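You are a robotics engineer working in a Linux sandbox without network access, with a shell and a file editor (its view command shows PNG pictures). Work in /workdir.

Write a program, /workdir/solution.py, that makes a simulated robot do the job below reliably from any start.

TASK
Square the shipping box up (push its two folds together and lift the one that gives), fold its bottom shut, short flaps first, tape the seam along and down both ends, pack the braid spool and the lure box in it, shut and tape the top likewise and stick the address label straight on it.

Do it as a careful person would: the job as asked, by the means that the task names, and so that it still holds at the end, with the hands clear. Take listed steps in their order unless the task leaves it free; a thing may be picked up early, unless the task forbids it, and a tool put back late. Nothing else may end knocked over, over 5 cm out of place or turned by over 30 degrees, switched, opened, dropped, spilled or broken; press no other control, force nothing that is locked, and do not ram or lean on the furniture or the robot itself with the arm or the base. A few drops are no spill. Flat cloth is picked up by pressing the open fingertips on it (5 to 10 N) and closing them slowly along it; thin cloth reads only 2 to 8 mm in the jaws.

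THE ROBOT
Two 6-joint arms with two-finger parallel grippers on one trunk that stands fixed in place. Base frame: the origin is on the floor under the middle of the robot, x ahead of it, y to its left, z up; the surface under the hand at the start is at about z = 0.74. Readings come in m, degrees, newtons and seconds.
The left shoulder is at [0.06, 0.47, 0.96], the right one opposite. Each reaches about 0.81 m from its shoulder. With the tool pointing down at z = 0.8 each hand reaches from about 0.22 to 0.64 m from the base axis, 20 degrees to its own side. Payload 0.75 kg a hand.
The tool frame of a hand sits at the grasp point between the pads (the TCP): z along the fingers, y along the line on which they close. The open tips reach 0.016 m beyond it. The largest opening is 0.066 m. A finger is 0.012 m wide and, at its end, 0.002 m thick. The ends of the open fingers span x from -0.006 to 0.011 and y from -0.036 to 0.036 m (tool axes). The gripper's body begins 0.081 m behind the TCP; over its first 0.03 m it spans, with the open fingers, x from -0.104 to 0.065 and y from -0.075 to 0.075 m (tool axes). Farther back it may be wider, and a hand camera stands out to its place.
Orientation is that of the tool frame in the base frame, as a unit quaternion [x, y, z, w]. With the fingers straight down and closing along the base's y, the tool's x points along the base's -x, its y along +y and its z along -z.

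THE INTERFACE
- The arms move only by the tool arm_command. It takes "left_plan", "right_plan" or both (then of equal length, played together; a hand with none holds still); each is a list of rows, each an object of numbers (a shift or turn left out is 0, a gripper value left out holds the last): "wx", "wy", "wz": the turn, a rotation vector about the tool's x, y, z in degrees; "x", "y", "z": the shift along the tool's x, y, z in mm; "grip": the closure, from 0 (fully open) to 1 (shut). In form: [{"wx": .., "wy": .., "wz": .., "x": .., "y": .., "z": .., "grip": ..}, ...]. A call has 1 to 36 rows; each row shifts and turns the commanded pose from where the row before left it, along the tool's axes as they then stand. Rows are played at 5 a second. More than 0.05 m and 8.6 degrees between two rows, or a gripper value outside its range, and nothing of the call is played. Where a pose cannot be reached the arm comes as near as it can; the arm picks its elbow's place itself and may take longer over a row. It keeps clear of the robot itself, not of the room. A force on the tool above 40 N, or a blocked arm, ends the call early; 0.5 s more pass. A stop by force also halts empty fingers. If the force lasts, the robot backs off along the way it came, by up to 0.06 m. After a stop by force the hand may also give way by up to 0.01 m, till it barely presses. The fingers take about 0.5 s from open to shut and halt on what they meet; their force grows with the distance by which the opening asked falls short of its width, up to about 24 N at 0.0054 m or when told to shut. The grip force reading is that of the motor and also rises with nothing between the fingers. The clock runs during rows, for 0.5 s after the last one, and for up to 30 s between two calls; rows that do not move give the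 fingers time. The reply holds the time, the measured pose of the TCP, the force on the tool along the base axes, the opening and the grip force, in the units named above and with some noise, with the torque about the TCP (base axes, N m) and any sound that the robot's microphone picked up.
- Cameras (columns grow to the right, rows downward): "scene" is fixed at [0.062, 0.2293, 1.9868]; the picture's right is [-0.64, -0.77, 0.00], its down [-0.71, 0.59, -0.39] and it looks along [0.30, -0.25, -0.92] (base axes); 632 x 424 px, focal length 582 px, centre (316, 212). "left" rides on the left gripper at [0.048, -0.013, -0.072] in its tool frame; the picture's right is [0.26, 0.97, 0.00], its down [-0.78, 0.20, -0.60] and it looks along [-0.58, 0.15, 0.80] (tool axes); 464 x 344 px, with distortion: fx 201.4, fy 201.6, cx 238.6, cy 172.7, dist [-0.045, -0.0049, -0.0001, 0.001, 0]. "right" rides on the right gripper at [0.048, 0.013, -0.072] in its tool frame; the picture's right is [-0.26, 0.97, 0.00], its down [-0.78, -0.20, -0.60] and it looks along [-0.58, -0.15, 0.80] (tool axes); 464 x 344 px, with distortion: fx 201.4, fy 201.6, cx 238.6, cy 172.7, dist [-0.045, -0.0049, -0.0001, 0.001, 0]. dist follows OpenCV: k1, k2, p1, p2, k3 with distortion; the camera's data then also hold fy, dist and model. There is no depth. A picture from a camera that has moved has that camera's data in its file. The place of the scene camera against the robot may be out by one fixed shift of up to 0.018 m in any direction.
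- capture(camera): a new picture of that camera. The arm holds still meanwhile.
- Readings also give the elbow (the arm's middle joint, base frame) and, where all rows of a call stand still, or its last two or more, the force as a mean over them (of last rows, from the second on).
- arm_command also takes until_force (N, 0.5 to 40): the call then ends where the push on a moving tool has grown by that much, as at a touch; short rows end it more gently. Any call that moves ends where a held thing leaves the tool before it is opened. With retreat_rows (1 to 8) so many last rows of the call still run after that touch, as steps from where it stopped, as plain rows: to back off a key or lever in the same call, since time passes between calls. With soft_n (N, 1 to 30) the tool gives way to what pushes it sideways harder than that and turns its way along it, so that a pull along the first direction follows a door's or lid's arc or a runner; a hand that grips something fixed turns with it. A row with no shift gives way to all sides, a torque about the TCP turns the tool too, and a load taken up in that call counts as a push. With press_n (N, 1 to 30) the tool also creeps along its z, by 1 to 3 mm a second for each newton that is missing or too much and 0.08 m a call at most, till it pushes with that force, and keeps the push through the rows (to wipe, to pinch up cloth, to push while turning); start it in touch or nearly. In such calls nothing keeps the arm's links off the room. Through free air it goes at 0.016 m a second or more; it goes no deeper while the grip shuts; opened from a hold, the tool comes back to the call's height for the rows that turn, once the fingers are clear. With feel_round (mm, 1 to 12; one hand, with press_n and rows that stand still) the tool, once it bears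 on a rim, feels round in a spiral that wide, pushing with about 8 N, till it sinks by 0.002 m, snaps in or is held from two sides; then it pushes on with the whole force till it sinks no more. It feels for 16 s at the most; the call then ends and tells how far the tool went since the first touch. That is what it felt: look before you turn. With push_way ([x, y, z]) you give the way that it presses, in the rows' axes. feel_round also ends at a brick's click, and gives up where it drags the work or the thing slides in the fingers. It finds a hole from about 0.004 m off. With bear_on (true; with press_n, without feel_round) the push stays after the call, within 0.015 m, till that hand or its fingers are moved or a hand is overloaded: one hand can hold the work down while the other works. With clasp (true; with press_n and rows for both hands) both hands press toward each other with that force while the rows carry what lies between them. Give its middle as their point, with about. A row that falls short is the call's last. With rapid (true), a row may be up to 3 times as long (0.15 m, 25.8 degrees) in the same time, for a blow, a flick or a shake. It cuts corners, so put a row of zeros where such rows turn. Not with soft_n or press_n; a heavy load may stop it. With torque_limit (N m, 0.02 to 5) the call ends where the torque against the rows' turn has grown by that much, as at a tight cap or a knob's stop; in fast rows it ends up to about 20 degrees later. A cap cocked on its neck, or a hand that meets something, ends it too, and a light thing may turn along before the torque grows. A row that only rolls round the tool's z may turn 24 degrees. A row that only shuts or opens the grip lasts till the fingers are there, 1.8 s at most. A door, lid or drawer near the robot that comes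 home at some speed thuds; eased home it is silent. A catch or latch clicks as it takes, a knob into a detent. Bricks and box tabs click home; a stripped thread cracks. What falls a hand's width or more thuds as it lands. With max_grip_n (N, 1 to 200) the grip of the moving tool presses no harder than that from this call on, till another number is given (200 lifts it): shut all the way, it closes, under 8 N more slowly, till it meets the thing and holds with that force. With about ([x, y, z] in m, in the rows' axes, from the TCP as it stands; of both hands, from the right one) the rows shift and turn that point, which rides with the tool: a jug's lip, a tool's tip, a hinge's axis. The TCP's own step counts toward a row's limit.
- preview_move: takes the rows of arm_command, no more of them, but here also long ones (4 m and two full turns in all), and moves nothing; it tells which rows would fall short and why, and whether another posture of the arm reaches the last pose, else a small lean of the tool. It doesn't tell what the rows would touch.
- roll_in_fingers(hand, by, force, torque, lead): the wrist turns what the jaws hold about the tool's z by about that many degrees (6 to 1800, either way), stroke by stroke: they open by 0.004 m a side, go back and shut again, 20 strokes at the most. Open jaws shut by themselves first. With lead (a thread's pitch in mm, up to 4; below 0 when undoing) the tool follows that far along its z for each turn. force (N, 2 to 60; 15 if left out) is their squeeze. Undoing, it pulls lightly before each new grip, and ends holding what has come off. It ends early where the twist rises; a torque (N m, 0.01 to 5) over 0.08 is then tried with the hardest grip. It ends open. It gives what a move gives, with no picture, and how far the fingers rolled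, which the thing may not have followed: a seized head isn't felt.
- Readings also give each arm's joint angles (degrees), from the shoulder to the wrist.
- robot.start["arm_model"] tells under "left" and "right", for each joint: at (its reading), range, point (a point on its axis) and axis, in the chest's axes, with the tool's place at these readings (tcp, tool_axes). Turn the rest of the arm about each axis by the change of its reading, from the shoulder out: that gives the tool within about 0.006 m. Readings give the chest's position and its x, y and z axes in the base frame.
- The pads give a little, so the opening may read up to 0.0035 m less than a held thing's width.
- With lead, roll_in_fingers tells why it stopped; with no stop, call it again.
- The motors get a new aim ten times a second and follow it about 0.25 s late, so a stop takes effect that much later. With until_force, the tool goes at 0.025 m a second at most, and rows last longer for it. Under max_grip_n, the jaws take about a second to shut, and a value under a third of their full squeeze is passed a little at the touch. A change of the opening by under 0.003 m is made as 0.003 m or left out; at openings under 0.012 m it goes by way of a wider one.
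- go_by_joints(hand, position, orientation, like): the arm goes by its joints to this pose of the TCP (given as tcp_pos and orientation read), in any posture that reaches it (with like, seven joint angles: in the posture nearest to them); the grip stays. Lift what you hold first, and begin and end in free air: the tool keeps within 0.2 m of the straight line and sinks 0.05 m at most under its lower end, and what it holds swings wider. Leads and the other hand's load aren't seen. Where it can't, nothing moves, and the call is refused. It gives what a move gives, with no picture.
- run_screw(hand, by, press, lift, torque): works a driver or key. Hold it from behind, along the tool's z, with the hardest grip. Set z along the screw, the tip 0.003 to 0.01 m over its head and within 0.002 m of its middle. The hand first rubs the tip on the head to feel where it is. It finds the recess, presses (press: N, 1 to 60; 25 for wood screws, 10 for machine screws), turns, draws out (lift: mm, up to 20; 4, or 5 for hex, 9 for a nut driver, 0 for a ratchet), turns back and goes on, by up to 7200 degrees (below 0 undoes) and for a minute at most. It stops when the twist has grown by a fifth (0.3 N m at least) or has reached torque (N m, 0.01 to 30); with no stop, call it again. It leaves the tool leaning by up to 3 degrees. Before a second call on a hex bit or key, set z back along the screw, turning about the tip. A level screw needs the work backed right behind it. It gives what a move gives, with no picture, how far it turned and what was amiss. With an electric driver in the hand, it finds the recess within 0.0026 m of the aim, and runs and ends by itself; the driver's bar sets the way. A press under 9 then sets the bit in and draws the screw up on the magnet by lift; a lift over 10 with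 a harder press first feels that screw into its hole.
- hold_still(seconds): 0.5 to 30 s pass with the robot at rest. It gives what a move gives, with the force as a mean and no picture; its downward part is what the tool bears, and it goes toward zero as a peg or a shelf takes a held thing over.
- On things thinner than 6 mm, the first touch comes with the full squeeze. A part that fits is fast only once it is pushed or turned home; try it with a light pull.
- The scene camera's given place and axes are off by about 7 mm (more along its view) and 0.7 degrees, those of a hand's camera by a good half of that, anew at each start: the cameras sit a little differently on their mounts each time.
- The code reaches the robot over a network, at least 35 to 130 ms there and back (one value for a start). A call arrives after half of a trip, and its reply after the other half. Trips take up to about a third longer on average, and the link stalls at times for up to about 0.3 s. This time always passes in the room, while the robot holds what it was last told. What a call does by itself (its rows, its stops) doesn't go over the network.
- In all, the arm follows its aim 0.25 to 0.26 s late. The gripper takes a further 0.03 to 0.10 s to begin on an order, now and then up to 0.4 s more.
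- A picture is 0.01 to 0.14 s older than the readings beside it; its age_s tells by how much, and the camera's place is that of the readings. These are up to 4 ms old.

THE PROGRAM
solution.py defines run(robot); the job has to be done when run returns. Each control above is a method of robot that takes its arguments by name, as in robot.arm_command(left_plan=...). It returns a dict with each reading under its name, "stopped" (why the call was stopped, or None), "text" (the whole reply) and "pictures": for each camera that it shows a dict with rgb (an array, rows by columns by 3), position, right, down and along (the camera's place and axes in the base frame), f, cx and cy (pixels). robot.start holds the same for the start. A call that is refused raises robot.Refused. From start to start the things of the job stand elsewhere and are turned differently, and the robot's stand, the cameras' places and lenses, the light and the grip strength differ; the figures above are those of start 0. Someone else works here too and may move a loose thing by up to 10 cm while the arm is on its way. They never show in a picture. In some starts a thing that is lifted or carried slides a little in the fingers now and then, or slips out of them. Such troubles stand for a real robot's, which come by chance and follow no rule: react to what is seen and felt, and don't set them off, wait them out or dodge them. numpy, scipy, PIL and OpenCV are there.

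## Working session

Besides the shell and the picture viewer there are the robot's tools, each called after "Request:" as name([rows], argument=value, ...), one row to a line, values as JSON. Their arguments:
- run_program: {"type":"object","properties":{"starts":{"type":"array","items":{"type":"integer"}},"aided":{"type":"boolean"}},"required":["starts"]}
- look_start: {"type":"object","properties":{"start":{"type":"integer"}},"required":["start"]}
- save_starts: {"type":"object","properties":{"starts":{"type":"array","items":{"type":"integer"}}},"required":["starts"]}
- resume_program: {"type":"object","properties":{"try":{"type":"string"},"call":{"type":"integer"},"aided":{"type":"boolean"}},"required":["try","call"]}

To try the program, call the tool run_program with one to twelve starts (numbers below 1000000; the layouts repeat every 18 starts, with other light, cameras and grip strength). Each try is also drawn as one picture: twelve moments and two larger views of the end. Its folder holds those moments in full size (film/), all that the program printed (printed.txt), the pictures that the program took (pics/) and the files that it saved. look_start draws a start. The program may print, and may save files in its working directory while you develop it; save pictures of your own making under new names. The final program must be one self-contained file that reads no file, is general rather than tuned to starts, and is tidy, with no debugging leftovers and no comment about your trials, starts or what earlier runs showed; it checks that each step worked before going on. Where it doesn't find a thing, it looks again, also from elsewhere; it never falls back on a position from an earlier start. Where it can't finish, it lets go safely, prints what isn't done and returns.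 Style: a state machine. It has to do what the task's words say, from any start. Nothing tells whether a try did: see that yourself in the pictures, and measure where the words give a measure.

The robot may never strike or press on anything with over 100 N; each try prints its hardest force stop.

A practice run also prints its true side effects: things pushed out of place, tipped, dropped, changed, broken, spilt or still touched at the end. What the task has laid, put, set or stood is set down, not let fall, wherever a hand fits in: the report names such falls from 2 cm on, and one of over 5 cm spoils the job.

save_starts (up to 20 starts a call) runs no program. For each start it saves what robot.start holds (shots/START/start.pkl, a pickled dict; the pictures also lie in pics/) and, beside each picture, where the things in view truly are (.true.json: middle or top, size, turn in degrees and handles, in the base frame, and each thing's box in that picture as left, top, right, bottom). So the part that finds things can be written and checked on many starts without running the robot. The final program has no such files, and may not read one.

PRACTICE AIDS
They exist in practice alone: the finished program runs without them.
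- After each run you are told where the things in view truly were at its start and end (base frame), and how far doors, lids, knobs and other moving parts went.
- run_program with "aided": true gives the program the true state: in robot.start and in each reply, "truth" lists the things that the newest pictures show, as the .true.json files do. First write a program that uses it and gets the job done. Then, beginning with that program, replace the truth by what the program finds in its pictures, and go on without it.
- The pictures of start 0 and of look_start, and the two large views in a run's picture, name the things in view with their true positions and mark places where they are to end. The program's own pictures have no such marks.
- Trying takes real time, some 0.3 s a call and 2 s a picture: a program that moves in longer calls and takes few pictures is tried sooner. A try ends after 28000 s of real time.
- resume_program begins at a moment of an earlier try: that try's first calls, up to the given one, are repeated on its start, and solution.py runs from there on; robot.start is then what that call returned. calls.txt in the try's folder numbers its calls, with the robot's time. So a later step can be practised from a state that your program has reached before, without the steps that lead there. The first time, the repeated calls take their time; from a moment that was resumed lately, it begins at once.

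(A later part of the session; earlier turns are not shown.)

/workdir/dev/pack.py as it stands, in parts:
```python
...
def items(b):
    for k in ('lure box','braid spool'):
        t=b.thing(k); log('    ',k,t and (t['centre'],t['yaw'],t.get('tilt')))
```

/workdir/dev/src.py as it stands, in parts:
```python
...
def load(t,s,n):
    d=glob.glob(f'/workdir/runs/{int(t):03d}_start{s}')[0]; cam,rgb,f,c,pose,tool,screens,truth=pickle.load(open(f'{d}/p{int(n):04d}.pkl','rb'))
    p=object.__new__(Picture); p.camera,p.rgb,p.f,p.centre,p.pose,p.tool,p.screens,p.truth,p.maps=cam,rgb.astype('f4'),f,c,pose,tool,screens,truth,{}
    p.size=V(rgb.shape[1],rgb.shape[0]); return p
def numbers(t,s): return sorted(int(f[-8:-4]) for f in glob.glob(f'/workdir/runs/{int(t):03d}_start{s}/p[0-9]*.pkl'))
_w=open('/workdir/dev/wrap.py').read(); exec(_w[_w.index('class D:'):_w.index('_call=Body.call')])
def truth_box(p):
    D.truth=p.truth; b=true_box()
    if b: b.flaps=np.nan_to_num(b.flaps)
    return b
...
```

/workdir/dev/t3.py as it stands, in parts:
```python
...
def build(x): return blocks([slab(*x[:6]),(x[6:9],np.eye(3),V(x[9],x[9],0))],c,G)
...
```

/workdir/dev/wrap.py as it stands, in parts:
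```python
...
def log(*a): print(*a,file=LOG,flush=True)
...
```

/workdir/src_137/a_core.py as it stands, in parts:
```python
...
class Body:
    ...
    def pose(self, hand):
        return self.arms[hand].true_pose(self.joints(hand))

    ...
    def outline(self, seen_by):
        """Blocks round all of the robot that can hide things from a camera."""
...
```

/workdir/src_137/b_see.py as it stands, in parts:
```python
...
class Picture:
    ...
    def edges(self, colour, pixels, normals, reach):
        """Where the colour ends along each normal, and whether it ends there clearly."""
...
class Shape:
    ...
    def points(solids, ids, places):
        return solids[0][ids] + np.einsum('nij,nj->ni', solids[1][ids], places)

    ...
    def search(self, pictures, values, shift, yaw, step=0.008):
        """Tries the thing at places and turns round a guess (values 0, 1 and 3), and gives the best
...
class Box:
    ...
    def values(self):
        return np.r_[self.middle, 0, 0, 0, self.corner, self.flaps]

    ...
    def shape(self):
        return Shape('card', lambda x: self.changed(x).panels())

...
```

View /tmp/a.png

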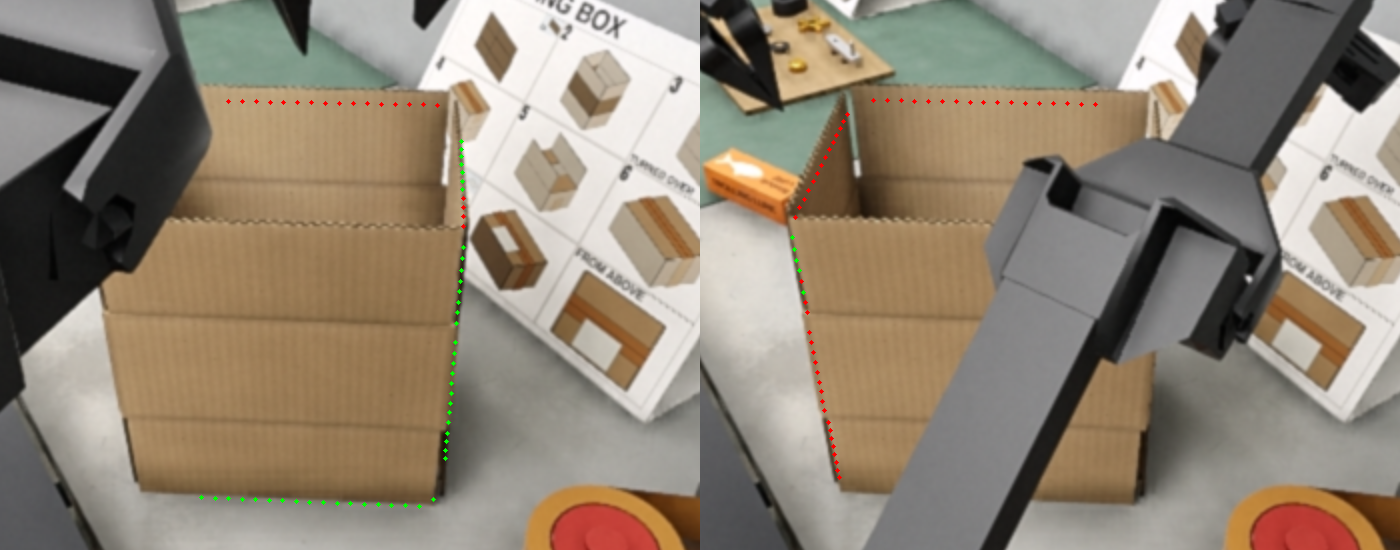

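```bash
cd /workdir/dev; cat > /tmp/m1.py <<'E'
import sys; sys.path.insert(0,'/workdir/dev')
from src import *
for s in range(224,236):
    L=open(f'/workdir/runs/137_start{s}/log.txt').read().split('\n')
    n=next((int(l.split()[6]) for l in L if l.startswith('== check_square')),None)
    if n is None: continue
    out=''
    for k in [k for k in numbers(137,s) if n<k<n+8]:
        p=load(137,s,k)
        if p.camera!='scene': continue
        t=truth_box(p); sh=t.shape()
        ids,pl,uv,nn=sh.outline(p,t.values()); hit,ok=p.edges('card',uv,nn,12); pts=sh.points(sh.build(t.values()),ids,pl); r=((hit-uv)*nn).sum(1)
        top=(pts[:,2]>1)&ok&(nn[:,1]<-0.8)
        out+=f' {k}: top {np.median(r[top]).round(1) if top.any() else None}'; q=p
    print(s,q.pose[0].round(3),round(q.f),[l for l in L if l.startswith('    scene')][0].strip(),out)
E
python3 /tmp/m1.py
```

```text
224 [ 0.245 -0.093  1.709] 474 scene [-0.   1.2  3.8  0.2  0.4 -0. ]  189: top 0.9 193: top 1.0
226 [ 0.159 -0.161  1.719] 473 scene [ 2.6 -6.9 -5.1  0.5  0.7 -0. ]  139: top 0.9 143: top 0.9
227 [ 0.281 -0.385  1.682] 467 scene [  5.3 -13.6  -7.1   0.2   0.2   1.1]  138: top None 142: top -0.5
228 [ 0.29  -0.128  1.71 ] 404 scene [10.3 15.4 -8.8 -0.8  0.7 -1.1]  139: top -0.2 143: top -0.1
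229 [ 0.284 -0.078  1.725] 502 scene [14.8 -0.9 -5.7  0.2  0.5 -0. ]  140: top 1.9 144: top 1.9
230 [ 0.09  -0.039  2.039] 582 scene [ 22.4  13.3 -12.3   0.1   1.   -0.3]  138: top 1.5 142: top 1.2
231 [ 0.272 -0.223  1.682] 453 scene [  4.9  -9.9 -12.6   0.7   0.2   0.3]  137: top -2.7 141: top -2.6
232 [ 0.272 -0.698  1.434] 461 scene [-0.   0.  -0.4 -0.   0.1 -0.2]  140: top 1.6 144: top 1.4
233 [ 0.277 -0.002  1.715] 448 scene [ 14.4   0.5 -10.    0.    0.7  -0.3]  138: top -1.3 142: top -1.3
234 [ 0.243 -0.044  1.696] 431 scene [  7.   -5.8 -16.1  -0.3   0.7  -0. ]  139: top None 143: top None
235 [ 0.095 -0.625  1.381] 480 scene [-1.9  1.5  9.5  0.3  0.5 -1. ]  137: top 6.6 141: top 7.0
```

```bash
cd /workdir; F=1 C=200 dev/R 137 225 69 104; echo; dev/S 137 224 | cut -c1-400
```

```text
      seen 404 -83 747 y102 c2 [0 0 0 0 0 0 0 0]
== push_folds end 0
#70 |l 362 130 866 e 3 -3 2 F 4 -4 -1 |r 450 -302 863 e 1 -1 0 F -7 -1 0
      seen 404 -85 747 y101 c2 [0 0 0 0 0 0 0 0]
#74 |l 362 131 825 e 2 0 1 F 0 -0 2 |r 450 -303 824 e 2 0 1 F 1 1 2
#75 |l 360 130 824 e 1 -1 0 F -5 6 1 |r 448 -304 822 e 0 -1 -2 F 6 3 -1
#76 |r 449 -305 823 e 1 -2 0 F -2 -2 -3
#77 |l 360 130 805 e 0 -1 0 F 0 0 3 |r 449 -304 804 e 1 -1 0 F 1 -0 2
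#78 |l 360 129 785 e 0 -2 0 F 2 -0 3 |r 450 -304 784 e 2 -1 1 F 1 0 2
#79 |l 358 127 767 e -1 -4 1 F 1 -1 2 |r 448 -304 766 e 0 -1 0 F 0 0 2
#80 |l 358 128 757 e -2 -3 4 F -0 2 11 |r 448 -304 757 e 0 -1 5 F -4 -2 14
== lift_fold end 0
#81 |l 358 128 757 e -2 -2 3 F -5 6 9 |r 448 -306 761 e 1 -3 -2 F 6 1 -4
#82 |r 447 -300 762 e -1 2 -1 F 6 1 -4
#83 |r 448 -302 763 e 0 0 0 F 5 2 -4
#84 |l 363 124 757 e 2 -1 3 F -7 15 9 |r 446 -300 763 e -1 -3 0 F 1 -8 -2 || 412 -85 747 y102 c2 [0 0 0 ? 0 0 0 ?]
#85 |l 364 124 757 e 3 -1 3 F -5 20 15 |r 446 -300 763 e -1 -3 0 F 6 -14 -2 || 412 -86 747 y102 c2 [0 0 0 ? 0 0 0 ?]
#86 |l 364 124 757 e 3 -1 3 F -6 20 15 |r 445 -300 773 e -2 -3 -2 F 6 -16 -4 || 412 -85 751 y102 c5 [0 0 0 ? 0 0 0 ?]
#87 |l 364 124 757 e 2 0 3 F -11 26 13 |r 444 -297 790 e -2 -2 -2 F 2 -17 -2 || 411 -85 760 y102 c11 [0 0 0 ? 0 0 0 ?]
#88 |l 365 123 757 e 1 1 3 F -14 31 13 |r 445 -293 810 e -1 0 0 F 2 -15 -1 || 411 -83 770 y102 c18 [0 0 0 ? 0 0 0 ?]
#89 |l 367 121 757 e 1 1 3 F -15 29 12 |r 445 -288 829 e -1 1 2 F 3 -17 1 || 410 -82 779 y101 c25 [0 0 0 ? 0 0 0 ?]
#90 |l 369 118 757 e 0 2 3 F -15 32 14 |r 444 -283 847 e -1 2 3 F 1 -15 3 || 411 -81 788 y101 c31 [0 0 0 ? 0 0 0 ?]
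#91 |l 370 116 757 e -1 3 3 F -16 32 16 |r 442 -274 863 e -2 5 4 F 2 -14 3 || 410 -78 797 y100 c38 [0 0 0 ? 0 0 0 ?]
#92 |l 371 115 757 e -4 7 3 F 0 -1 5 |r 445 -275 868 e 2 -2 -4 F 3 0 2 || 411 -79 798 y100 c38 [0 0 0 ? 0 0 0 ?]
    !! stopped in row 4 (left hand): the force on the tool passed its limit at 40 N (the readings are from after the stop); the commanded pose is now the mea []
   TROUBLE in lift_fold
== recover end 0
#93 |l 372 116 912 e 2 -1 5 F -1 1 -5 |r 447 -285 1021 e 2 -3 3 F -0 -1 -4 || 419 -90 889 y-75 up -0.86 c153 [0 ? -0 0 1 ? 0 0]
#94 |l 372 117 913 e 1 -1 6 F -1 2 -2 || 420 -90 889 y-75 up -0.87 c153 [0 ? -0 0 1 ? 0 0]
#95 |r 448 -287 1021 e 2 -5 4 F 0 0 -2 || 420 -91 890 y-76 up -0.87 c156 [0 ? -0 0 1 ? 0 0]
== check_open end 0
#96 |l 352 101 1046 e 21 -1 -34 F 6 -6 2 |r 401 -235 1109 e 29 -15 -40 F 1 -1 -3 || 454 -69 785 y101 up 0.11 c14 [1 -0 -0 ? 1 0 -1 ?]
#97 |l 331 101 1078 e 0 -2 -1 F 4 -5 2 |r 372 -220 1148 e 1 0 0 F -1 -1 -5
   TROUBLE in check_open
== recover end 0
#101 |l 328 117 1166 e 1 0 0 F -4 6 -4 |r 362 -230 1237 e -1 1 -1 F -7 -5 -10 LIMr -0 || 454 -69 785 y101 up 0.11 c14 [1 -0 ? ? 1 0 ? ?]
#102 |l 330 118 1166 e 3 1 -1 F -4 4 -5
#103 |r 363 -229 1236 e 0 2 -2 F -7 -5 -10 LIMr 1
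== find_box end 0
#104 |l 322 121 1104 e 1 1 0 F 4 -3 1 |r 362 -203 1172 e 1 0 -1 F 8 4 6 LIMr 2 || 454 -69 785 y101 up 0.11 c14 [1 -0 -0 ? 1 0 -1 ?]

224: Su0 PlBl44 PuFo68 LiFo78 (#87stopped in row 5 (left hand): the force on the tool passed its limit) (TROUBLE in lift_fold) Re87 ChOp90 PlBl94 PuFo118 LiFo129 ChOp159 (LIMl-10) PiFl164 LiBl169 TaFrFl173 OpBo180 (LIMl-3) ChSq187 (LIMl-3) FoShFl191 (LIMr-3) FoLoFl201 ChFl237 FeGu238 StTa252 FiTa276 ReGu306 ChGu319 ChTa321 TuOv327 PlBo346 (T-60,0,Fa) PiIt351 PlBo365 (T-60,0,Fa) PiIt370 PlIt385 PiI
```

```bash
cd /workdir; sed -n 1,110p src/c_poses.py
```

```text
# ------------------------------------------------------------------------ poses at the work

PARK = {'left': (V(0.30, 0.42, 1.05), DOWN), 'right': (V(0.30, -0.52, 1.08), DOWN)}
CAMERA_AT = {'left': V(0.048, -0.013, -0.072), 'right': V(0.048, 0.013, -0.072)}
CAMERA_ALONG = {'left': V(-0.58, 0.15, 0.80), 'right': V(-0.58, -0.15, 0.80)}
TIP_EDGE = V(0.008, 0, 0.016)
PUSH_ROOM = np.array([(x * (0.136 if y < 0.21 else 0.055), side * y, 0.012) for side in (1, -1)
                      for x in np.linspace(-1, 1, 7) for y in np.linspace(0.085, 0.245, 5)])
TRUNK = blocks([slab(-0.2, 0.19, -0.3, 0.3, 0, 0.838)])


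def look(hand, target, R, distance, above=14):
    """The pose with the tool axes R whose camera sees the target so many degrees above its middle."""
    along = CAMERA_ALONG[hand]
    return target - R @ (unit(rot(np.cross(Z, along), -above) @ along) * distance + CAMERA_AT[hand]), R


def blank_hold(hand, box, aside, z):
    """Shut fingers on the flat box; the left ones so far aside, toward their arm."""
    if hand == 'left':
        return at(box.on_front(-0.035, aside, z), box.axes @ lean(V(-0.4, 1, 0), 35, rot(Z, -68) @ DOWN))
    return at(box.on_back(-0.02, -0.06, z), box.axes @ lean(V(0, -1, 0), 15, rot(Z, 68) @ DOWN))


def fold_push(hand, box, out=0.0, up=0.0):
    """Both open fingertips so far outside a fold of the lying box, and so far up from just under it.
    The hand leans out as far as it must to clear the wall and to reach there."""
    side, fold = (1, box.on_front(0, 0.12, -0.004)) if hand == 'left' else (-1, box.on_back(0, -0.12, -0.01))
    way = side * box.axes[:, 1]
    least = max(box.corner - math.degrees(way[2]) - 47, 5) if hand == 'left' else 14
    for leaning in np.linspace(least, 42, 15):
        pose = at(fold + out * way + (up + 0.0001 * (leaning - 14)) * Z, facing(-way, -leaning), TIP_EDGE)
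        if stretch(hand, pose) < REACH - 0.008:
            break
    return pose


def slid(box, corner):
    """Where the lying box has slid to when its folds are pushed together to a corner angle."""
    _, y, z = box.middle
    square = box.moved((0.44, np.clip(-0.31, y - 0.07, y), z), rot(Z, 6))
    return box.toward(square, 1 - cosd(corner) / cosd(box.corner))


def pushed_open(box, corner):
    """The lying box at a corner angle. Near square its left fold rises, to keep the hand there above loose things."""
    level = box.opened(corner)
    tipped = level.moved(level.middle, box.axes @ rot(X, 0.28 * max(corner - 68, 0)))
    tipped.middle += level.on_front(0, -0.12) - tipped.on_front(0, -0.12)
    return tipped


def push_place(box, solids, enough):
    """The flat box at the nearest place where it and the hands at its folds have room."""
    def footprint(one):
        return one.middle + PUSH_ROOM @ one.axes.T

    def room(goal):
        hands = [fold_push(hand, goal, 0.025) for hand in HANDS]
        hands.append(fold_push('left', pushed_open(slid(goal, 85), 85), 0.008))
        points = np.vstack([footprint(goal), *map(hand_points, hands)])
        free = min(clearance(points, solids), farthest + enough - footprint(goal)[:, 0].max(), enough)
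        upright = min(-hands[0][1][2, 2], 0.98)
        return 1000 * free + 100 * upright - 60 * np.linalg.norm(footprint(goal) - footprint(box), axis=1).max()
    farthest = max(0.6, footprint(box)[:, 0].max())
    return max((box.moved((x, box.middle[1] + aside, box.middle[2]), rot(Z, yaw)) for x in np.linspace(0.4, 0.48, 9)
                for aside in np.linspace(-0.1, 0.1, 41) for yaw in range(-8, 13, 4)), key=room)


def back_pinch(box, splay, radius=0.073):
    out = box.axes @ V(-cosd(splay), 0, sind(splay))
    return box.on_back(-0.051, 0.08, 0.002) + radius * out, frame_x(-out, -box.axes[:, 1])


def astride_flap(box):
    """The open right hand round the back flap of the lying box, as low as the trunk allows."""
    pinch = back_pinch(box, 35)
    return shifted(pinch, -np.clip(pinch[0][2] - 0.848, 0.026, 0.034) * Z)


def front_pinch(box, splay, radius=0.062):
    out = box.axes @ V(-cosd(splay), 0, -sind(splay))
    return box.on_front(-0.051, -0.08, -0.002) + radius * out, frame_x(-out, -box.axes[:, 1])


def clear_splay(box):
    """How far the left hand leans out on the front flap to clear the right one on the back flap."""
    return max(60 - 0.85 * box.corner, 14)


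def flap_pinch(hand, box, splay):
    """A hand on its long flap of the standing box."""
    return front_pinch(box, splay, 0.068) if hand == 'left' else back_pinch(box, splay, 0.068)


def back_brace(rim, z, splay=0.0):
    """The half-open right hand astride the back flap: one fingertip outside its foot, one on the far short flap.
    Higher up, it keeps the flap's edge between the fingers."""
    m, S = rim
    return at(m + S @ V(0.06, -0.071 - (0.17 + sind(splay)) * np.clip(z, 0, 0.085), z),
              lean(S[:, 0], 5, frame_x(-Z, -S[:, 0])))


def short_push(rim, end, inward, z, leaning):
    m, S = rim
    out = S[:, 0] * end
    R = lean(-S[:, 1], 5, lean(out, leaning, rot(Z, -35 if end > 0 else 25) @ frame_y(-Z, -S[:, 0])))
    return at(m + out * (0.12 - inward) + Z * z, R)
```

```bash
cd /workdir; cat > /tmp/lf.py <<'E'
import glob,re,numpy as np,sys
rows=[]
for d in sorted(glob.glob('/workdir/runs/1[0-9][0-9]_start*')):
    try: L=open(d+'/log.txt').read().split('\n')
    except: continue
    st=None; best={}
    for l in L:
        if l.startswith('=='): st=l.split()[1]
        if l.startswith('#'):
            for m in re.finditer(r'\|([lr]) (-?\d+) (-?\d+) (-?\d+) e (-?\d+) (-?\d+) (-?\d+) F (-?\d+) (-?\d+) (-?\d+)',l):
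                v=np.array(m.groups()[1:],float); f=np.linalg.norm(v[6:]); k=(st,m[1])
                if f>best.get(k,(0,))[0]: best[k]=(f,v,l.split()[0])
    for k,b in best.items(): rows.append((k,d.split('/')[-1],*b))
ks=sorted({r[0] for r in rows})
for k in ks:
    f=np.array([r[2] for r in rows if r[0]==k])
    if f.max()>27: print(k,len(f),np.percentile(f,[50,80,90,95,100]).round())
for r in sorted([r for r in rows if r[0]==('lift_fold','l')],key=lambda r:-r[2])[:14]: print(r[1],round(r[2]),r[3].astype(int),r[4])
E
python3 /tmp/lf.py; F=1 C=200 dev/R 137 224 77 90; sed -n 215,444p src/a_core.py
```

```text
('fold_long_flaps', 'l') 96 [16. 18. 19. 20. 31.]
('fold_short_flaps', 'l') 97 [24. 26. 27. 27. 27.]
('fold_short_flaps', 'r') 97 [26. 27. 28. 30. 31.]
('hook_flap', 'r') 10 [10. 11. 14. 21. 28.]
('lift_fold', 'l') 107 [34. 36. 37. 39. 40.]
('lift_fold', 'r') 107 [19. 20. 20. 21. 35.]
('pick_item', 'l') 87 [ 8.  9. 11. 23. 38.]
('place_blank', 'l') 115 [21. 23. 24. 25. 36.]
('place_blank', 'r') 115 [18. 20. 22. 23. 37.]
('push_folds', 'l') 103 [11. 13. 15. 17. 29.]
('push_folds', 'r') 103 [17. 20. 22. 24. 33.]
('recover', 'l') 39 [ 7. 14. 15. 16. 31.]
('turn_over', 'l') 83 [19. 20. 20. 21. 31.]
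115_start66 40 [385 -21 756   3   3   2 -15  36   9] #86
137_start224 40 [367 -19 757   1  -1   3 -16  35  10] #86
125_start95 39 [357 -44 756  -2  -2   2 -15  36   6] #86
137_start225 39 [370 116 757  -1   3   3 -16  32  16] #91
111_start66 39 [384 -23 756   2   2   2 -15  35   9] #86
115_start39 39 [389  -9 757   4   1   3 -13  36   8] #87
120_start77 38 [362 -48 757   1  -1   3 -16  34   8] #87
120_start57 38 [392  -7 756   5   3   2 -13  35   8] #86
116_start39 38 [385   0 757   4   3   2 -14  34  10] #85
111_start39 38 [390  -7 757   5   3   3 -12  35   8] #87
111_start50 37 [393   4 756   2   3   2 -13  34   9] #87
125_start98 37 [382 -13 756   5   1   2 -14  34   7] #87
111_start53 37 [417  12 756   6   3   1 -13  34   8] #143
120_start63 37 [368 120 757   0   4   2 -15  31  14] #126
#77 |l 361 -10 767 e -1 -1 1 F -0 0 1 |r 474 -439 764 e 0 -1 -2 F -0 0 1
#78 |l 361 -10 757 e -1 0 4 F -3 7 6 |r 475 -439 759 e 1 -1 6 F -5 -1 19
== lift_fold end 0
#79 |l 362 -11 757 e -1 -1 3 F -7 11 6 |r 474 -439 762 e 0 -3 -2 F 7 -0 -4
#80 |r 472 -437 763 e -2 -1 -2 F 2 -1 -4
#81 |r 474 -435 764 e 0 2 -1 F 3 -1 -4
#82 |l 365 -15 758 e 2 0 3 F -9 21 7 |r 475 -435 765 e 3 -3 1 F 6 -10 -4 || 420 -225 747 y105 c2 [0 0 0 ? 0 0 0 ?]
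#83 |l 366 -16 758 e 2 -1 3 F -11 28 10 |r 475 -435 766 e 3 -3 1 F 11 -16 -4 || 419 -225 747 y104 c2 [0 0 0 ? 0 0 0 ?]
#84 |l 366 -16 757 e 2 -1 3 F -3 16 10 |r 474 -434 779 e 2 -3 3 F 10 -18 -3 || 421 -225 754 y105 c7 [0 0 0 ? 0 0 0 ?]
#85 |l 366 -17 757 e 2 -1 3 F -9 24 7 |r 470 -434 794 e -1 -4 0 F 5 -18 -2 || 420 -226 761 y104 c12 [0 0 0 ? 0 0 0 ?]
#86 |l 367 -19 757 e 1 -1 3 F -16 35 10 |r 471 -431 814 e 0 -3 3 F 8 -18 1 || 420 -225 771 y104 c19 [0 0 0 ? 0 0 0 ?]
#87 |l 368 -21 757 e 0 0 3 F 2 -3 2 |r 468 -431 828 e 0 -7 0 F -4 -2 2 || 420 -226 777 y104 c19 [0 0 0 ? 0 0 0 ?]
    !! stopped in row 5 (left hand): the force on the tool passed its limit at 40 N (the readings are from after the stop); the commanded pose is now the mea []
   TROUBLE in lift_fold
== recover end 0
#88 |l 369 -20 919 e 2 -2 11 F 2 -1 -3 |r 471 -436 981 e 1 1 3 F -1 0 -3 || 422 -234 747 y104 c2 [0 0 0 ? 0 0 0 ?]
#89 |l 370 -21 919 e 2 -3 12 F 2 -5 -2
#90 |r 471 -437 981 e 2 1 3 F 1 -1 -1
== check_open end 0

def hand_points(pose):
    return pose[0] + HAND_POINTS @ pose[1].T


def clearance(points, solids):
    """How far some points stay from some blocks."""
    middles, axes, halves = solids
    return (np.abs((points - middles[:, None]) @ axes) - halves[:, None]).max(2).min()


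# ------------------------------------------------------------------------------------ motion

STIFFNESS = V(43, 265, 227, 78, 37, 10.4)       # N m per radian of each joint
FRICTION_LAG = V(0.3, 0.55, 0.5, 0.3, 0.15, 0.3)  # degrees by which each joint trails its aim
MOST_LOAD = V(7, 0.5, 0.5, 7, 3, 0)
MOST_STRETCH = 0.602  # from the shoulder to the wrist; any farther, and the elbow may snap through
WRENCH_STEP = V(1, 1, 2, 0.25, 0.25, 0.25)


class Arm:
    """Turns the true poses that are wanted of one arm into the poses to command.

    The command leads the wanted pose by the arm's calibration, its sag, its friction, and the
    give of its soft joints under the force that the hand is to exert.
    """

    def __init__(self, hand):
        self.hand = hand
        self.zero, self.base = np.zeros(6), np.zeros(3)
        self.way, self.bias, self.load, self.load_goal, self.wrench, self.wrench_goal = np.zeros((6, 6))
        self.q = self.want = self.command = None

    def unload(self):
        self.bias, self.load, self.load_goal, self.wrench, self.wrench_goal = np.zeros((5, 6))

    def true_pose(self, q):
        p, R = fk(self.hand, q)[:2]
        return p + self.base, R

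    def joints(self, pose, near=None):
        return ik(self.hand, shifted(pose, -self.base), near)

    def sag(self, q):
        p, _, elbow, wrist = fk(self.hand, q)
        out = turn(Z * q[0]) @ X
        upper, fore, tool = (elbow - SHOULDER[self.hand]) @ out, (wrist - elbow) @ out, (p - wrist) @ out
        return V(0, 0.4 - 3.2 * upper - 3.0 * fore - 1.3 * tool, -0.55, 0, -0.17 - 2.3 * tool, 0)

    def aim(self, pose):
        q = self.joints(pose, self.q)
        self.way = np.clip(self.way + (q - self.q) / 0.3, -1, 1)
        self.load = self.load + np.clip(self.load_goal - self.load, -0.7, 0.7)
        self.wrench = self.wrench + np.clip(self.wrench_goal - self.wrench, -WRENCH_STEP, WRENCH_STEP)
        give = np.degrees(jacobian(self.hand, q).T @ self.wrench / STIFFNESS)
        motor = q - self.zero + give + self.sag(q) + FRICTION_LAG * self.way + self.bias + self.load
        p, R, _, wrist = fk(self.hand, np.clip(motor, LOW + 1.5, HIGH - 1.5))
        out = wrist - SHOULDER[self.hand]
        self.q, self.want, self.command = q, pose, (p - max(np.linalg.norm(out) - MOST_STRETCH, 0) * unit(out), R)
        return self.command


def row(a, b, grip):
    """The row of a plan that leads from one pose to another."""
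    values = np.r_[a[1].T @ (b[0] - a[0]) * 1000, turn_of(a[1].T @ b[1]), [] if grip is None else grip]
    return dict(zip(('x', 'y', 'z', 'wx', 'wy', 'wz', 'grip'), values.tolist()))


class Blocked(Trouble):
    """A move was cut short."""


class Body:
    """The two arms, moved along paths of true poses."""

    def __init__(self, robot):
        self.robot, self.last, self.rips = robot, robot.start, 0
        self.arms = {hand: Arm(hand) for hand in HANDS}
        self.start_afresh(*HANDS)

    def call(self, name, **arguments):
        reply = getattr(self.robot, name)(**arguments)
        if 'left_tcp_pos' in reply:
            self.last = reply
        self.rips += sum(text.count(' rip') for text in reply['text'].split('\n') if text.startswith('heard'))
        return reply

    def read_pose(self, hand):
        return np.array(self.last[hand + '_tcp_pos']), Rotation.from_quat(self.last[hand + '_orientation']).as_matrix()

    def read_joints(self, hand):
        rough = np.delete(self.last[hand + '_joint angles'], 2) * READING_SIGN[hand]
        q = ik(hand, self.read_pose(hand), rough)
        return q if abs(q[4]) > 5 else rough

    def joints(self, hand):
        return self.read_joints(hand) + self.arms[hand].zero

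    def pose(self, hand):
        return self.arms[hand].true_pose(self.joints(hand))

    def want(self, hand):
        return self.arms[hand].want

    def lag(self, hand):
        """Where the hand is, from where it is wanted."""
        return self.pose(hand)[0] - self.want(hand)[0]

    def opening(self, hand):
        return self.last[hand + '_gripper_width']

    def outline(self, seen_by):
        """Blocks round all of the robot that can hide things from a camera."""
        groups = []
        for hand in HANDS:
            _, _, elbow, wrist = fk(hand, self.joints(hand))
            own = hand == seen_by
            groups.append(blocks(finger_slabs(self.opening(hand)) + BODY_SLABS * (not own), *self.pose(hand)))
            groups.append(blocks([rod(SHOULDER[hand], elbow, 0.045), rod(elbow, wrist, 0.04)]))
        return joined(*groups)

    def reset(self, hand, pose=None):
        """Goes through free air to a pose by the joints, which also renews the commanded pose."""
        arm = copy.copy(self.arms[hand])
        pose = pose or self.pose(hand)
        arm.unload()
        arm.q = arm.joints(pose)
        p, R = arm.aim(pose)
        self.call('go_by_joints', hand=hand, position=p.tolist(),
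                  orientation=Rotation.from_matrix(R).as_quat().tolist(),
                  like=np.insert(arm.q * READING_SIGN[hand], 2, 0).tolist())
        self.arms[hand] = arm

    def commands(self, paths):
        """The poses to command for these paths, from the present ones on and one row apart."""
        commands = {hand: [self.arms[hand].command] for hand in paths}
        for i in range(max(map(len, paths.values()))):
            legs = {hand: (self.want(hand), path[min(i, len(path) - 1)]) for hand, path in paths.items()}
            parts = max(steps_between(*leg, 0.034, 6.2) for leg in legs.values())
            for part in range(1, parts + 1):
                aims = {hand: self.arms[hand].aim(blend(*leg, part / parts)) for hand, leg in legs.items()}
                count = max(steps_between(commands[hand][-1], aims[hand], 0.048, 8.4) for hand in paths)
                for hand, poses in commands.items():
                    poses += line(poses[-1], aims[hand], count)
        return commands

    def play(self, grip=None, max_grip_n=None, **paths):
        """Plays a path for one or both hands; `grip` gives hands their closures."""
        commands, extra = self.commands(paths), {'max_grip_n': max_grip_n} if max_grip_n else {}
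        plans = {hand + '_plan': [row(*pair, (grip or {}).get(hand)) for pair in zip(poses, poses[1:])]
                 for hand, poses in commands.items()}
        for first in range(0, max(map(len, plans.values())), 36):
            reply = self.call('arm_command', **{name: plan[first:first + 36] for name, plan in plans.items()}, **extra)
            if reply['stopped'] or 'out of reach' in reply['text']:
                self.start_afresh(*paths)
                for hand in () if reply['stopped'] else paths:
                    with contextlib.suppress(self.robot.Refused):
                        self.reset(hand)
                raise Blocked(reply['stopped'] or 'a pose was out of reach')

    def start_afresh(self, *hands):
        """Takes the poses where the hands are for the wanted and commanded ones."""
        for hand in hands:
            arm = self.arms[hand]
            arm.q, arm.want, arm.command = self.joints(hand), self.pose(hand), self.read_pose(hand)
            arm.unload()

    def move(self, step=0.03, rows=1, grip=None, max_grip_n=None, **goals):
        """Takes one or both hands straight to their goals."""
        for hand in grip or {}:
            goals.setdefault(hand, self.want(hand))
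        n = max(rows, *(steps_between(self.want(hand), goal, step, 6.0) for hand, goal in goals.items()))
        self.play(grip, max_grip_n, **{hand: line(self.want(hand), goal, n) for hand, goal in goals.items()})

    def shift(self, step=0.03, **shifts):
        self.move(step, **{hand: shifted(self.want(hand), by) for hand, by in shifts.items()})

    def grip(self, force=None, **closures):
        self.move(rows=6 if force else 4, grip=closures, max_grip_n=force)

    def joint_path(self, hand, goal, floor):
        """A path that is straight in the joints, raised where the hand would sink below the floor."""
        arm = self.arms[hand]
        q0, q1 = arm.q, arm.joints(goal)
        n = math.ceil(np.linalg.norm(q1 - q0) / 6) + 1
        path = [arm.true_pose(q0 + (q1 - q0) * k / n) for k in range(n + 1)]
        points = np.array([hand_points(pose) for pose in path])
        lowest = points[..., 2].min(1)
        ramps = [lowest[end] + 2 * np.linalg.norm((points - points[end])[..., :2], axis=2).max(1) for end in (0, -1)]
        floors = np.minimum(floor, np.minimum(*ramps))
        return [shifted(pose, Z * lift) for pose, lift in zip(path, np.maximum(floors - lowest, 0))][1:]

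    def swing(self, floor=1.0, grip=None, **goals):
        """Takes one or both hands through free air to their goals, whatever turn that needs."""
        self.play(grip, **{hand: self.joint_path(hand, goal, floor) for hand, goal in goals.items()})

    def settle(self, *hands, within=0.0015):
        """Takes out what is left between the wanted and the measured poses, in free air."""
        for _ in range(2):
            off = [hand for hand in hands if np.linalg.norm(self.lag(hand)) > within]
            for hand in off:
                arm = self.arms[hand]
                error = np.clip(arm.q - self.joints(hand), -1.0, 1.0)
                error *= np.abs(error) > 0.08
                arm.way = np.where(error != 0, np.sign(error), arm.way)
                arm.bias = np.clip(arm.bias + 0.5 * error, -1.0, 1.0)
            if off:
                self.play(**{hand: [self.want(hand)] * 2 for hand in off})

    def track(self, every=3, **paths):
        """Plays paths against a side load, which it learns on the way from the joints' give."""
        for first in range(0, max(map(len, paths.values())), every):
            self.play(**{hand: path[first:first + every] or path[-1:] for hand, path in paths.items()})
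            for hand in paths:
                arm = self.arms[hand]
                arm.load_goal = np.clip(arm.load + 0.9 * (arm.q - self.joints(hand)), -MOST_LOAD, MOST_LOAD)

    def exert(self, hand, *forces):
        """From the next move on the hand exerts these forces, each given with its offset from the TCP."""
        self.arms[hand].wrench_goal = sum((np.r_[f, np.cross(offset, f)] for f, offset in forces), np.zeros(6))

    def press(self, hand, force):
        self.exert(hand, (force, np.zeros(3)))

    def relax(self, *hands):
        for hand in hands:
            self.arms[hand].load_goal, self.arms[hand].wrench_goal = np.zeros((2, 6))

    def wait(self, seconds):
        self.call('hold_still', seconds=seconds)
```

```bash
cd /workdir; cat > /tmp/lf2.py <<'E'
import glob,re,numpy as np,sys
rows=[]
for t in sys.argv[1:]:
  for d in sorted(glob.glob(f'/workdir/runs/{t}_start*')):
    try: L=open(d+'/log.txt').read().split('\n')
    except: continue
    st=None; o=[]; y=[]
    for l in L:
        if l.startswith('=='):
            if o: break
            st=l.split()[1]
        if l.startswith('#') and st=='lift_fold':
            m=re.search(r'\|l (-?\d+) (-?\d+) (-?\d+) e (-?\d+) (-?\d+) (-?\d+) F (-?\d+) (-?\d+) (-?\d+)',l)
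            c=re.search(r' c(\d+) ',l)
            if m: v=np.array(m.groups(),float); o.append(round(np.linalg.norm(v[6:]))); y.append((int(v[1]),int(c[1]) if c else 0))
    if o: rows.append((max(o),d.split('/')[-1],y[0][0],min(a for a,_ in y),max(c for _,c in y),' '.join(map(str,o[:19]))))
for r in sorted(rows,reverse=True)[:int(__import__('os').environ.get('N',14))]: print(*r)
E
python3 /tmp/lf2.py 115 120 125 137
```

```text
40 137_start224 -11 -21 19 14 24 32 19 27 40 4
40 115_start66 -16 -23 18 14 21 16 16 28 40 4
39 137_start225 128 115 38 12 19 25 26 31 36 35 38 39 5
39 125_start95 -33 -98 95 13 22 17 16 27 39 39 37 29 6 32 24 9 6 9 14 14 12 3
39 115_start39 3 -73 95 12 17 29 25 34 37 38 39 35 34 32 7 5 5 10 10 9 12 11
38 120_start77 -34 -97 94 14 26 24 25 21 29 36 38 37 7 31 28 7 7 10 14 13 13 3
38 120_start57 4 -73 94 16 19 32 23 30 30 37 38 36 31 30 18 5 5 9 9 9 10 13
37 137_start230 20 -61 94 14 20 31 34 33 35 37 35 35 35 32 11 9 4 7 11 10 12 12
37 125_start98 -5 -78 96 15 20 25 34 23 37 32 31 36 32 31 28 6 5 10 12 13 7 9
37 125_start85 20 -57 95 3 19 28 28 33 20 37 31 30 25 27 12 4 8 8 10 12 12 9
37 120_start80 -8 -78 95 13 21 23 31 25 37 35 35 34 33 29 22 6 5 11 13 11 8 3
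37 120_start63 132 127 18 12 15 25 29 31 37 4
37 115_start26 -8 -75 94 5 23 29 29 34 37 36 37 35 26 31 12 6 6 10 13 11 12 4
36 137_start228 -22 -96 94 7 24 14 21 30 21 35 36 32 7 8 21 23 5 12 14 14 9 12
```

```bash
cd /workdir; dev/S 137 228 232 | sed -E 's/\(LIM[lr]-[0-9]+\) //g; s/stopped in row [0-9]+ //g; s/the force on the tool passed its limit//g' | cut -c1-2200
```

```text
228: Su0 PlBl44 PuFo67 LiFo78 ChOp108 PiFl113 LiBl118 TaFrFl123 OpBo130 ChSq137 FoShFl141 FoLoFl151 ChFl187 FeGu188 (#200(right hand): the held thing left the tool; the co) (TROUBLE in fetch_gun) Re200 ReGu203 ChGu205 FeGu207 ReGu221 ChGu232 ChTa234 (T-100,0,Fa) (T-60,0,Fa) (T-20,0,Fa) (T20,0,Fa) (T60,0,Fa) (T100,0,Fa) (T-122,14,Fa) (T-122,30,Fa) (T-122,47,Fa) (T122,14,Fa) (T122,30,Fa) (T122,47,Fa) HoFl240 ChFl247 FeGu248 StTa262 (TROUBLE in start_tape) Re296 ReGu299 ChGu311 FeGu313 RiGu316 FeGu325 ReGu338 ChGu348 ChTa350 (T-100,0,Fa) (T-60,0,Fa) (T-20,0,Fa) (T20,0,Fa) (T60,0,Fa) (T100,0,Fa) (T-122,14,Fa) (T-122,30,Fa) (T-122,47,Fa) (T122,14,Fa) (T122,30,Fa) (T122,47,Fa) HoFl356 ChFl363 FeGu364 StTa378 FiTa402 ReGu440 ChGu453 ChTa455 (T-122,14,Fa) (T-122,30,Fa) (T-122,47,Fa) HoFl461 ChFl468 FeGu469 StTa482 FiTa506 ReGu544 ChGu557 ChTa559 (T-122,14,Fa) (T-122,30,Fa) (T-122,47,Fa) HoFl565 ChFl572 FeGu573 StTa586 FiTa610 ReGu648 ChGu661 ChTa663 (T-122,14,Fa) (T-122,30,Fa) HoFl669 ChFl676 FeGu677 StTa691 FiTa715 ReGu753 ChGu766 ChTa768 (T-122,14,Fa) (T-122,30,Fa) HoFl774 ChFl781 FeGu782 StTa796 FiTa823 ReGu861 ChGu874 ChTa876 (T-122,14,Fa) (T-122,30,Fa) HoFl882 ChFl889 Re890 Le893 #894 | ol; the commanded pose is now the measured one Trouble in start_tape: the roller does not get over the edge Not done: tape the bottom, pack the box, fold the top shut, tape the top, stick the label on
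232: Su0 PlBl44 PuFo69 LiFo80 ChOp110 PiFl115 LiBl119 TaFrFl124 OpBo131 ChSq138 FoShFl142 FoLoFl152 ChFl188 FeGu189 StTa203 FiTa231 ReGu271 ChGu284 ChTa286 (T100,0,Fa) (T-122,14,Fa) (T-122,30,Fa) (T-122,47,Fa) (T122,14,Fa) (T122,30,Fa) (T122,47,Fa) HoFl291 ChFl298 FeGu299 StTa313 FiTa337 ReGu375 ChGu388 ChTa390 (T-122,14,Fa) (T-122,30,Fa) (T-122,47,Fa) HoFl395 ChFl402 FeGu403 (#412(right hand): the force on the tool passed its limi) (TROUBLE in fetch_gun) Re412 ReGu415 ChGu417 ChTa419 (T-122,14,Fa) (T-122,30,Fa) (T-122,47,Fa) HoFl424 ChFl431 FeGu432 StTa444 FiTa472 ReGu514 ChGu527 ChTa529 (T-122,14,Fa) (T-122,30,Fa) HoFl534 ChFl541 FeGu542 StTa554 FiTa578 ReGu616 ChGu629 ChTa631 TuOv636 PlBo655 (T-60,0,Fa) PlBo665 (T-60,0,Fa) PiIt670 PlIt684 PiIt698 PlIt711 ShEn725 FoShFl729 ShEn735 FoShFl739 FoLoFl749 ChFl785 FeGu786 StTa800 (TROUBLE in start_tape) Re819 ReGu822 ChGu834 ChTa836 (T-100,0,Fa) (T-60,0,Fa) (T20,0,Fa) (T60,0,Fa) (T100,0,Fa) (T-122,14,Fa) (T-122,30,Fa) (T-122,47,Fa) (T122,14,Fa) (T122,30,Fa) HoFl841 ChFl848 FeGu849 StTa862 FiTa886 ReGu924 ChGu937 ChTa939 (T-122,14,Fa) (T-122,30,Fa) (T-122,47,Fa) HoFl944 ChFl951 FeGu952 (#962(right hand): the held thing left the tool; the com) (TROUBLE in fetch_gun) Re962 ReGu965 ChGu967 ChTa969 (T-122,14,Fa) (T-122,30,Fa) (T-122,47,Fa) HoFl974 ChFl981 FeGu982 (#991(right hand): the force on the tool passed its limi) (TROUBLE in fetch_gun) Re991 ReGu994 ChGu996 ChTa998 (T-122,14,Fa) (T-122,30,Fa) (T-122,47,Fa) HoFl1003 ChFl1010 FeGu1011 ReGu1023 ChGu1033 ChTa1035 (T-122,14,Fa) (T-122,30,Fa) (T-122,47,Fa) HoFl1040 ChFl1047 FeGu1048 (#1055(right hand): the force on the tool passed its limi) (TROUBLE in fetch_gun) Re1055 ReGu1058 ChGu1060 ChTa1062 (T-122,14,Fa) (T-122,30,Fa) (T-122,47,Fa) HoFl1067 ChFl1074 FeGu1075 FeGu1086 StTa1099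 FiTa1123 ReGu1157 ChGu1170 ChTa1172 PiLa1177 PiLa1181 PiLa1185 LaLa1202 PrLa1223 Le1242 #1243 | fetch_gun: (right hand):  at 40 N (the readings are from after the stop); the commanded pose is now the measured one Not done: stick the label on
```

```bash
cd /workdir; C=170 dev/R 137 228 506 545; grep seen runs/137_start228/log.txt | sed -n '10,40p' | sed -E 's/.*seen //; s/ up -1.00//; s/\[[-0-9 ]*\] ERR/ERR/' | cut -c1-70 | paste - - | head -16
```

```text
      roller 71 -2 11 held 12 0 -3 41 aside 4
== finish_tape end 0
#507 |l 341 -63 975 e 5 1 -3
#508 |l 370 -4 970 e 2 0 1
#509 |l 371 -6 946 e 2 -2 15 || 337 -73 876 y-49 c90 [90 90 90 90 ? ? ? ?]
      seen 338 -74 876 y-48 c88 [90 90 90 90 0 0 0 0]
#511 |r 378 -92 1135 e 0 -1 1 w21.8 Q 38 4 15 tilt 10 off 0 || 337 -73 876 y-49 c90 [90 ? 90 90 ? ? ? ?] <rip, rip>
#512 |r 333 -42 1134 e 1 -1 1 w21.8 Q -5 4 15 tilt 17 off 0 <rip>
      roller -2 5 9 held 12 0 -3 41 aside 1
#514 |r 291 3 1130 e 0 0 1 w21.8 Q -47 3 16 tilt 23 off 0 <rip>
#515 |r 250 45 1125 e -1 -2 1 w21.8 Q -87 -1 15 tilt 29 off 0 <rip>
      roller -85 -1 10 held 12 0 -3 41 aside 3
#517 |r 206 85 1109 e 0 -15 2 w21.8 Q -111 -5 15 tilt 40 off 1 LIMr -5 <rip>
#518 |r 187 93 1079 e 1 -42 -3 w22.4 Q -91 -16 14 tilt 54 off 1 LIMr -14 <rip>
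#519 |r 176 96 1047 e 3 -67 -5 w23.2 Q -75 -25 14 tilt 67 off -0 LIMr -21
#520 |r 177 95 1027 e 13 -78 6 w23.4 Q -62 -26 14 tilt 74 off -1 LIMr -23
#521 |l 370 -6 946 e 2 -2 15
#522 |r 178 95 1017 e 15 -80 1 w23.4 Q -56 -27 15 tilt 77 off -1 LIMr -24
      roller -74 -20 -31 held 12 0 -3 41 aside 20
#524 |r 180 94 1017 e 16 -79 1 w23.6 Q -55 -27 14 tilt 77 off -1 LIMr -24 || 337 -73 876 y-49 c90 [90 ? 90 90 ? ? ? 0]
      roller -71 -25 -29 held 12 0 -3 41 aside 20
#526 |r 180 94 1017 e 16 -78 1 w23.6 Q -55 -27 14 tilt 77 off -1 LIMr -23
      roller -72 -19 -31 held 12 0 -3 41 aside 20
#528 |r 184 94 1018 e 19 -78 2 w23.6 Q -52 -26 14 tilt 77 off -2 LIMr -23
      roller -70 -15 -32 held 12 0 -3 41 aside 20
#530 |r 188 92 1013 e 22 -78 -3 w23.6 Q -47 -25 13 tilt 78 off -2 LIMr -23
      roller -63 -21 -30 held 12 0 -3 41 aside 20
#532 |r 194 91 1015 e 26 -79 0 w23.6 Q -43 -24 15 tilt 78 off -3 LIMr -22
      roller -60 -19 -30 held 12 0 -3 41 aside 20
#534 |r 196 92 1012 e 28 -77 6 w24.0 Q -41 -22 15 tilt 78 off -3 LIMr -22
      roller -65 -9 -34 held 12 0 -3 41 aside 20
#536 |r 196 94 1007 e 29 -75 12 w24.6 Q -40 -20 16 tilt 80 off -3 LIMr -21
      roller -53 -14 -27 held 12 0 -3 41 aside 20
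#538 |r 196 95 999 e 29 -75 14 w25.6 Q -39 -21 14 tilt 82 off -4 LIMr -21
      roller -46 -13 -21 held 12 0 -3 41 aside 20
#540 |r 197 96 991 e 30 -74 13 w26.8 Q -37 -23 13 tilt 84 off -5 LIMr -21
      roller -36 -15 -1 held 12 0 -3 41 aside 20
#542 |r 169 101 1022 e 17 -85 7 w28.0 Q -69 -31 15 tilt 75 off -2 LIMr -26
#543 |r 186 98 1091 e 5 -56 -11 w27.2 Q -109 -23 15 tilt 49 off -3 LIMr -25
#544 |r 200 82 1157 e -5 -44 -33 w22.4 Q -212 -26 32 tilt 9 off -2 LIMr -18 <snap>
== return_gun end 0
#545 |l 373 -2 978 e 5 2 -3 || 339 -70 876 y-49 c90 [90 ? 90 90 ? ? ? 0]
378 -105 876 yaw -35 c88 ERR 1 0 0 [ 0.   0.  -0.9] c0	380 -108 876 yaw -35 c88 ERR 2 -5 0 [0.  0.  0.1] c0
380 -102 876 yaw -35 c88 ERR 0 -1 0 [ 0.   0.  -0.4] c0	340 -76 876 yaw -50 c88 ERR 1 -2 0 [ 0.   0.  -1.2] c-3
342 -74 876 yaw -48 c88 ERR 0 -3 0 [0.  0.  0.7] c-2	339 -77 876 yaw -49 c88 ERR 2 -2 0 [0.  0.  0.1] c-2
339 -74 876 yaw -49 c88 ERR 1 -3 0 [ 0.   0.  -0.1] c-2	340 -75 876 yaw -48 c88 ERR 1 -2 0 [0.  0.  0.8] c-2
338 -74 876 yaw -48 c88 ERR 1 -2 0 [0.  0.  0.4] c-2	340 -73 876 yaw -49 c88 ERR 1 -3 0 [ 0.   0.  -0.1] c-2
341 -73 876 yaw -48 c88 ERR 1 -2 0 [0.  0.  0.8] c-2	339 -72 876 yaw -48 c88 ERR 1 -2 0 [0.  0.  0.5] c-2
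340 -73 876 yaw -49 c88 ERR 1 -3 0 [ 0.   0.  -0.1] c-2	342 -74 876 yaw -48 c88 ERR 1 -2 0 [0.  0.  0.6] c-2
340 -74 876 yaw -49 c88 ERR 1 -2 0 [ 0.  0. -0.] c-2	341 -74 876 yaw -49 c88 ERR 1 -3 0 [ 0.   0.  -0.4] c-2
341 -74 876 yaw -48 c88 ERR 1 -2 0 [0.  0.  0.5] c-2	341 -74 876 yaw -49 c88 ERR 1 -2 0 [ 0.  0. -0.] c-2
342 -73 876 yaw -49 c88 ERR 0 -3 0 [ 0.   0.  -0.1] c-2	342 -74 876 yaw -48 c88 ERR 1 -2 0 [0.  0.  0.8] c-2
```

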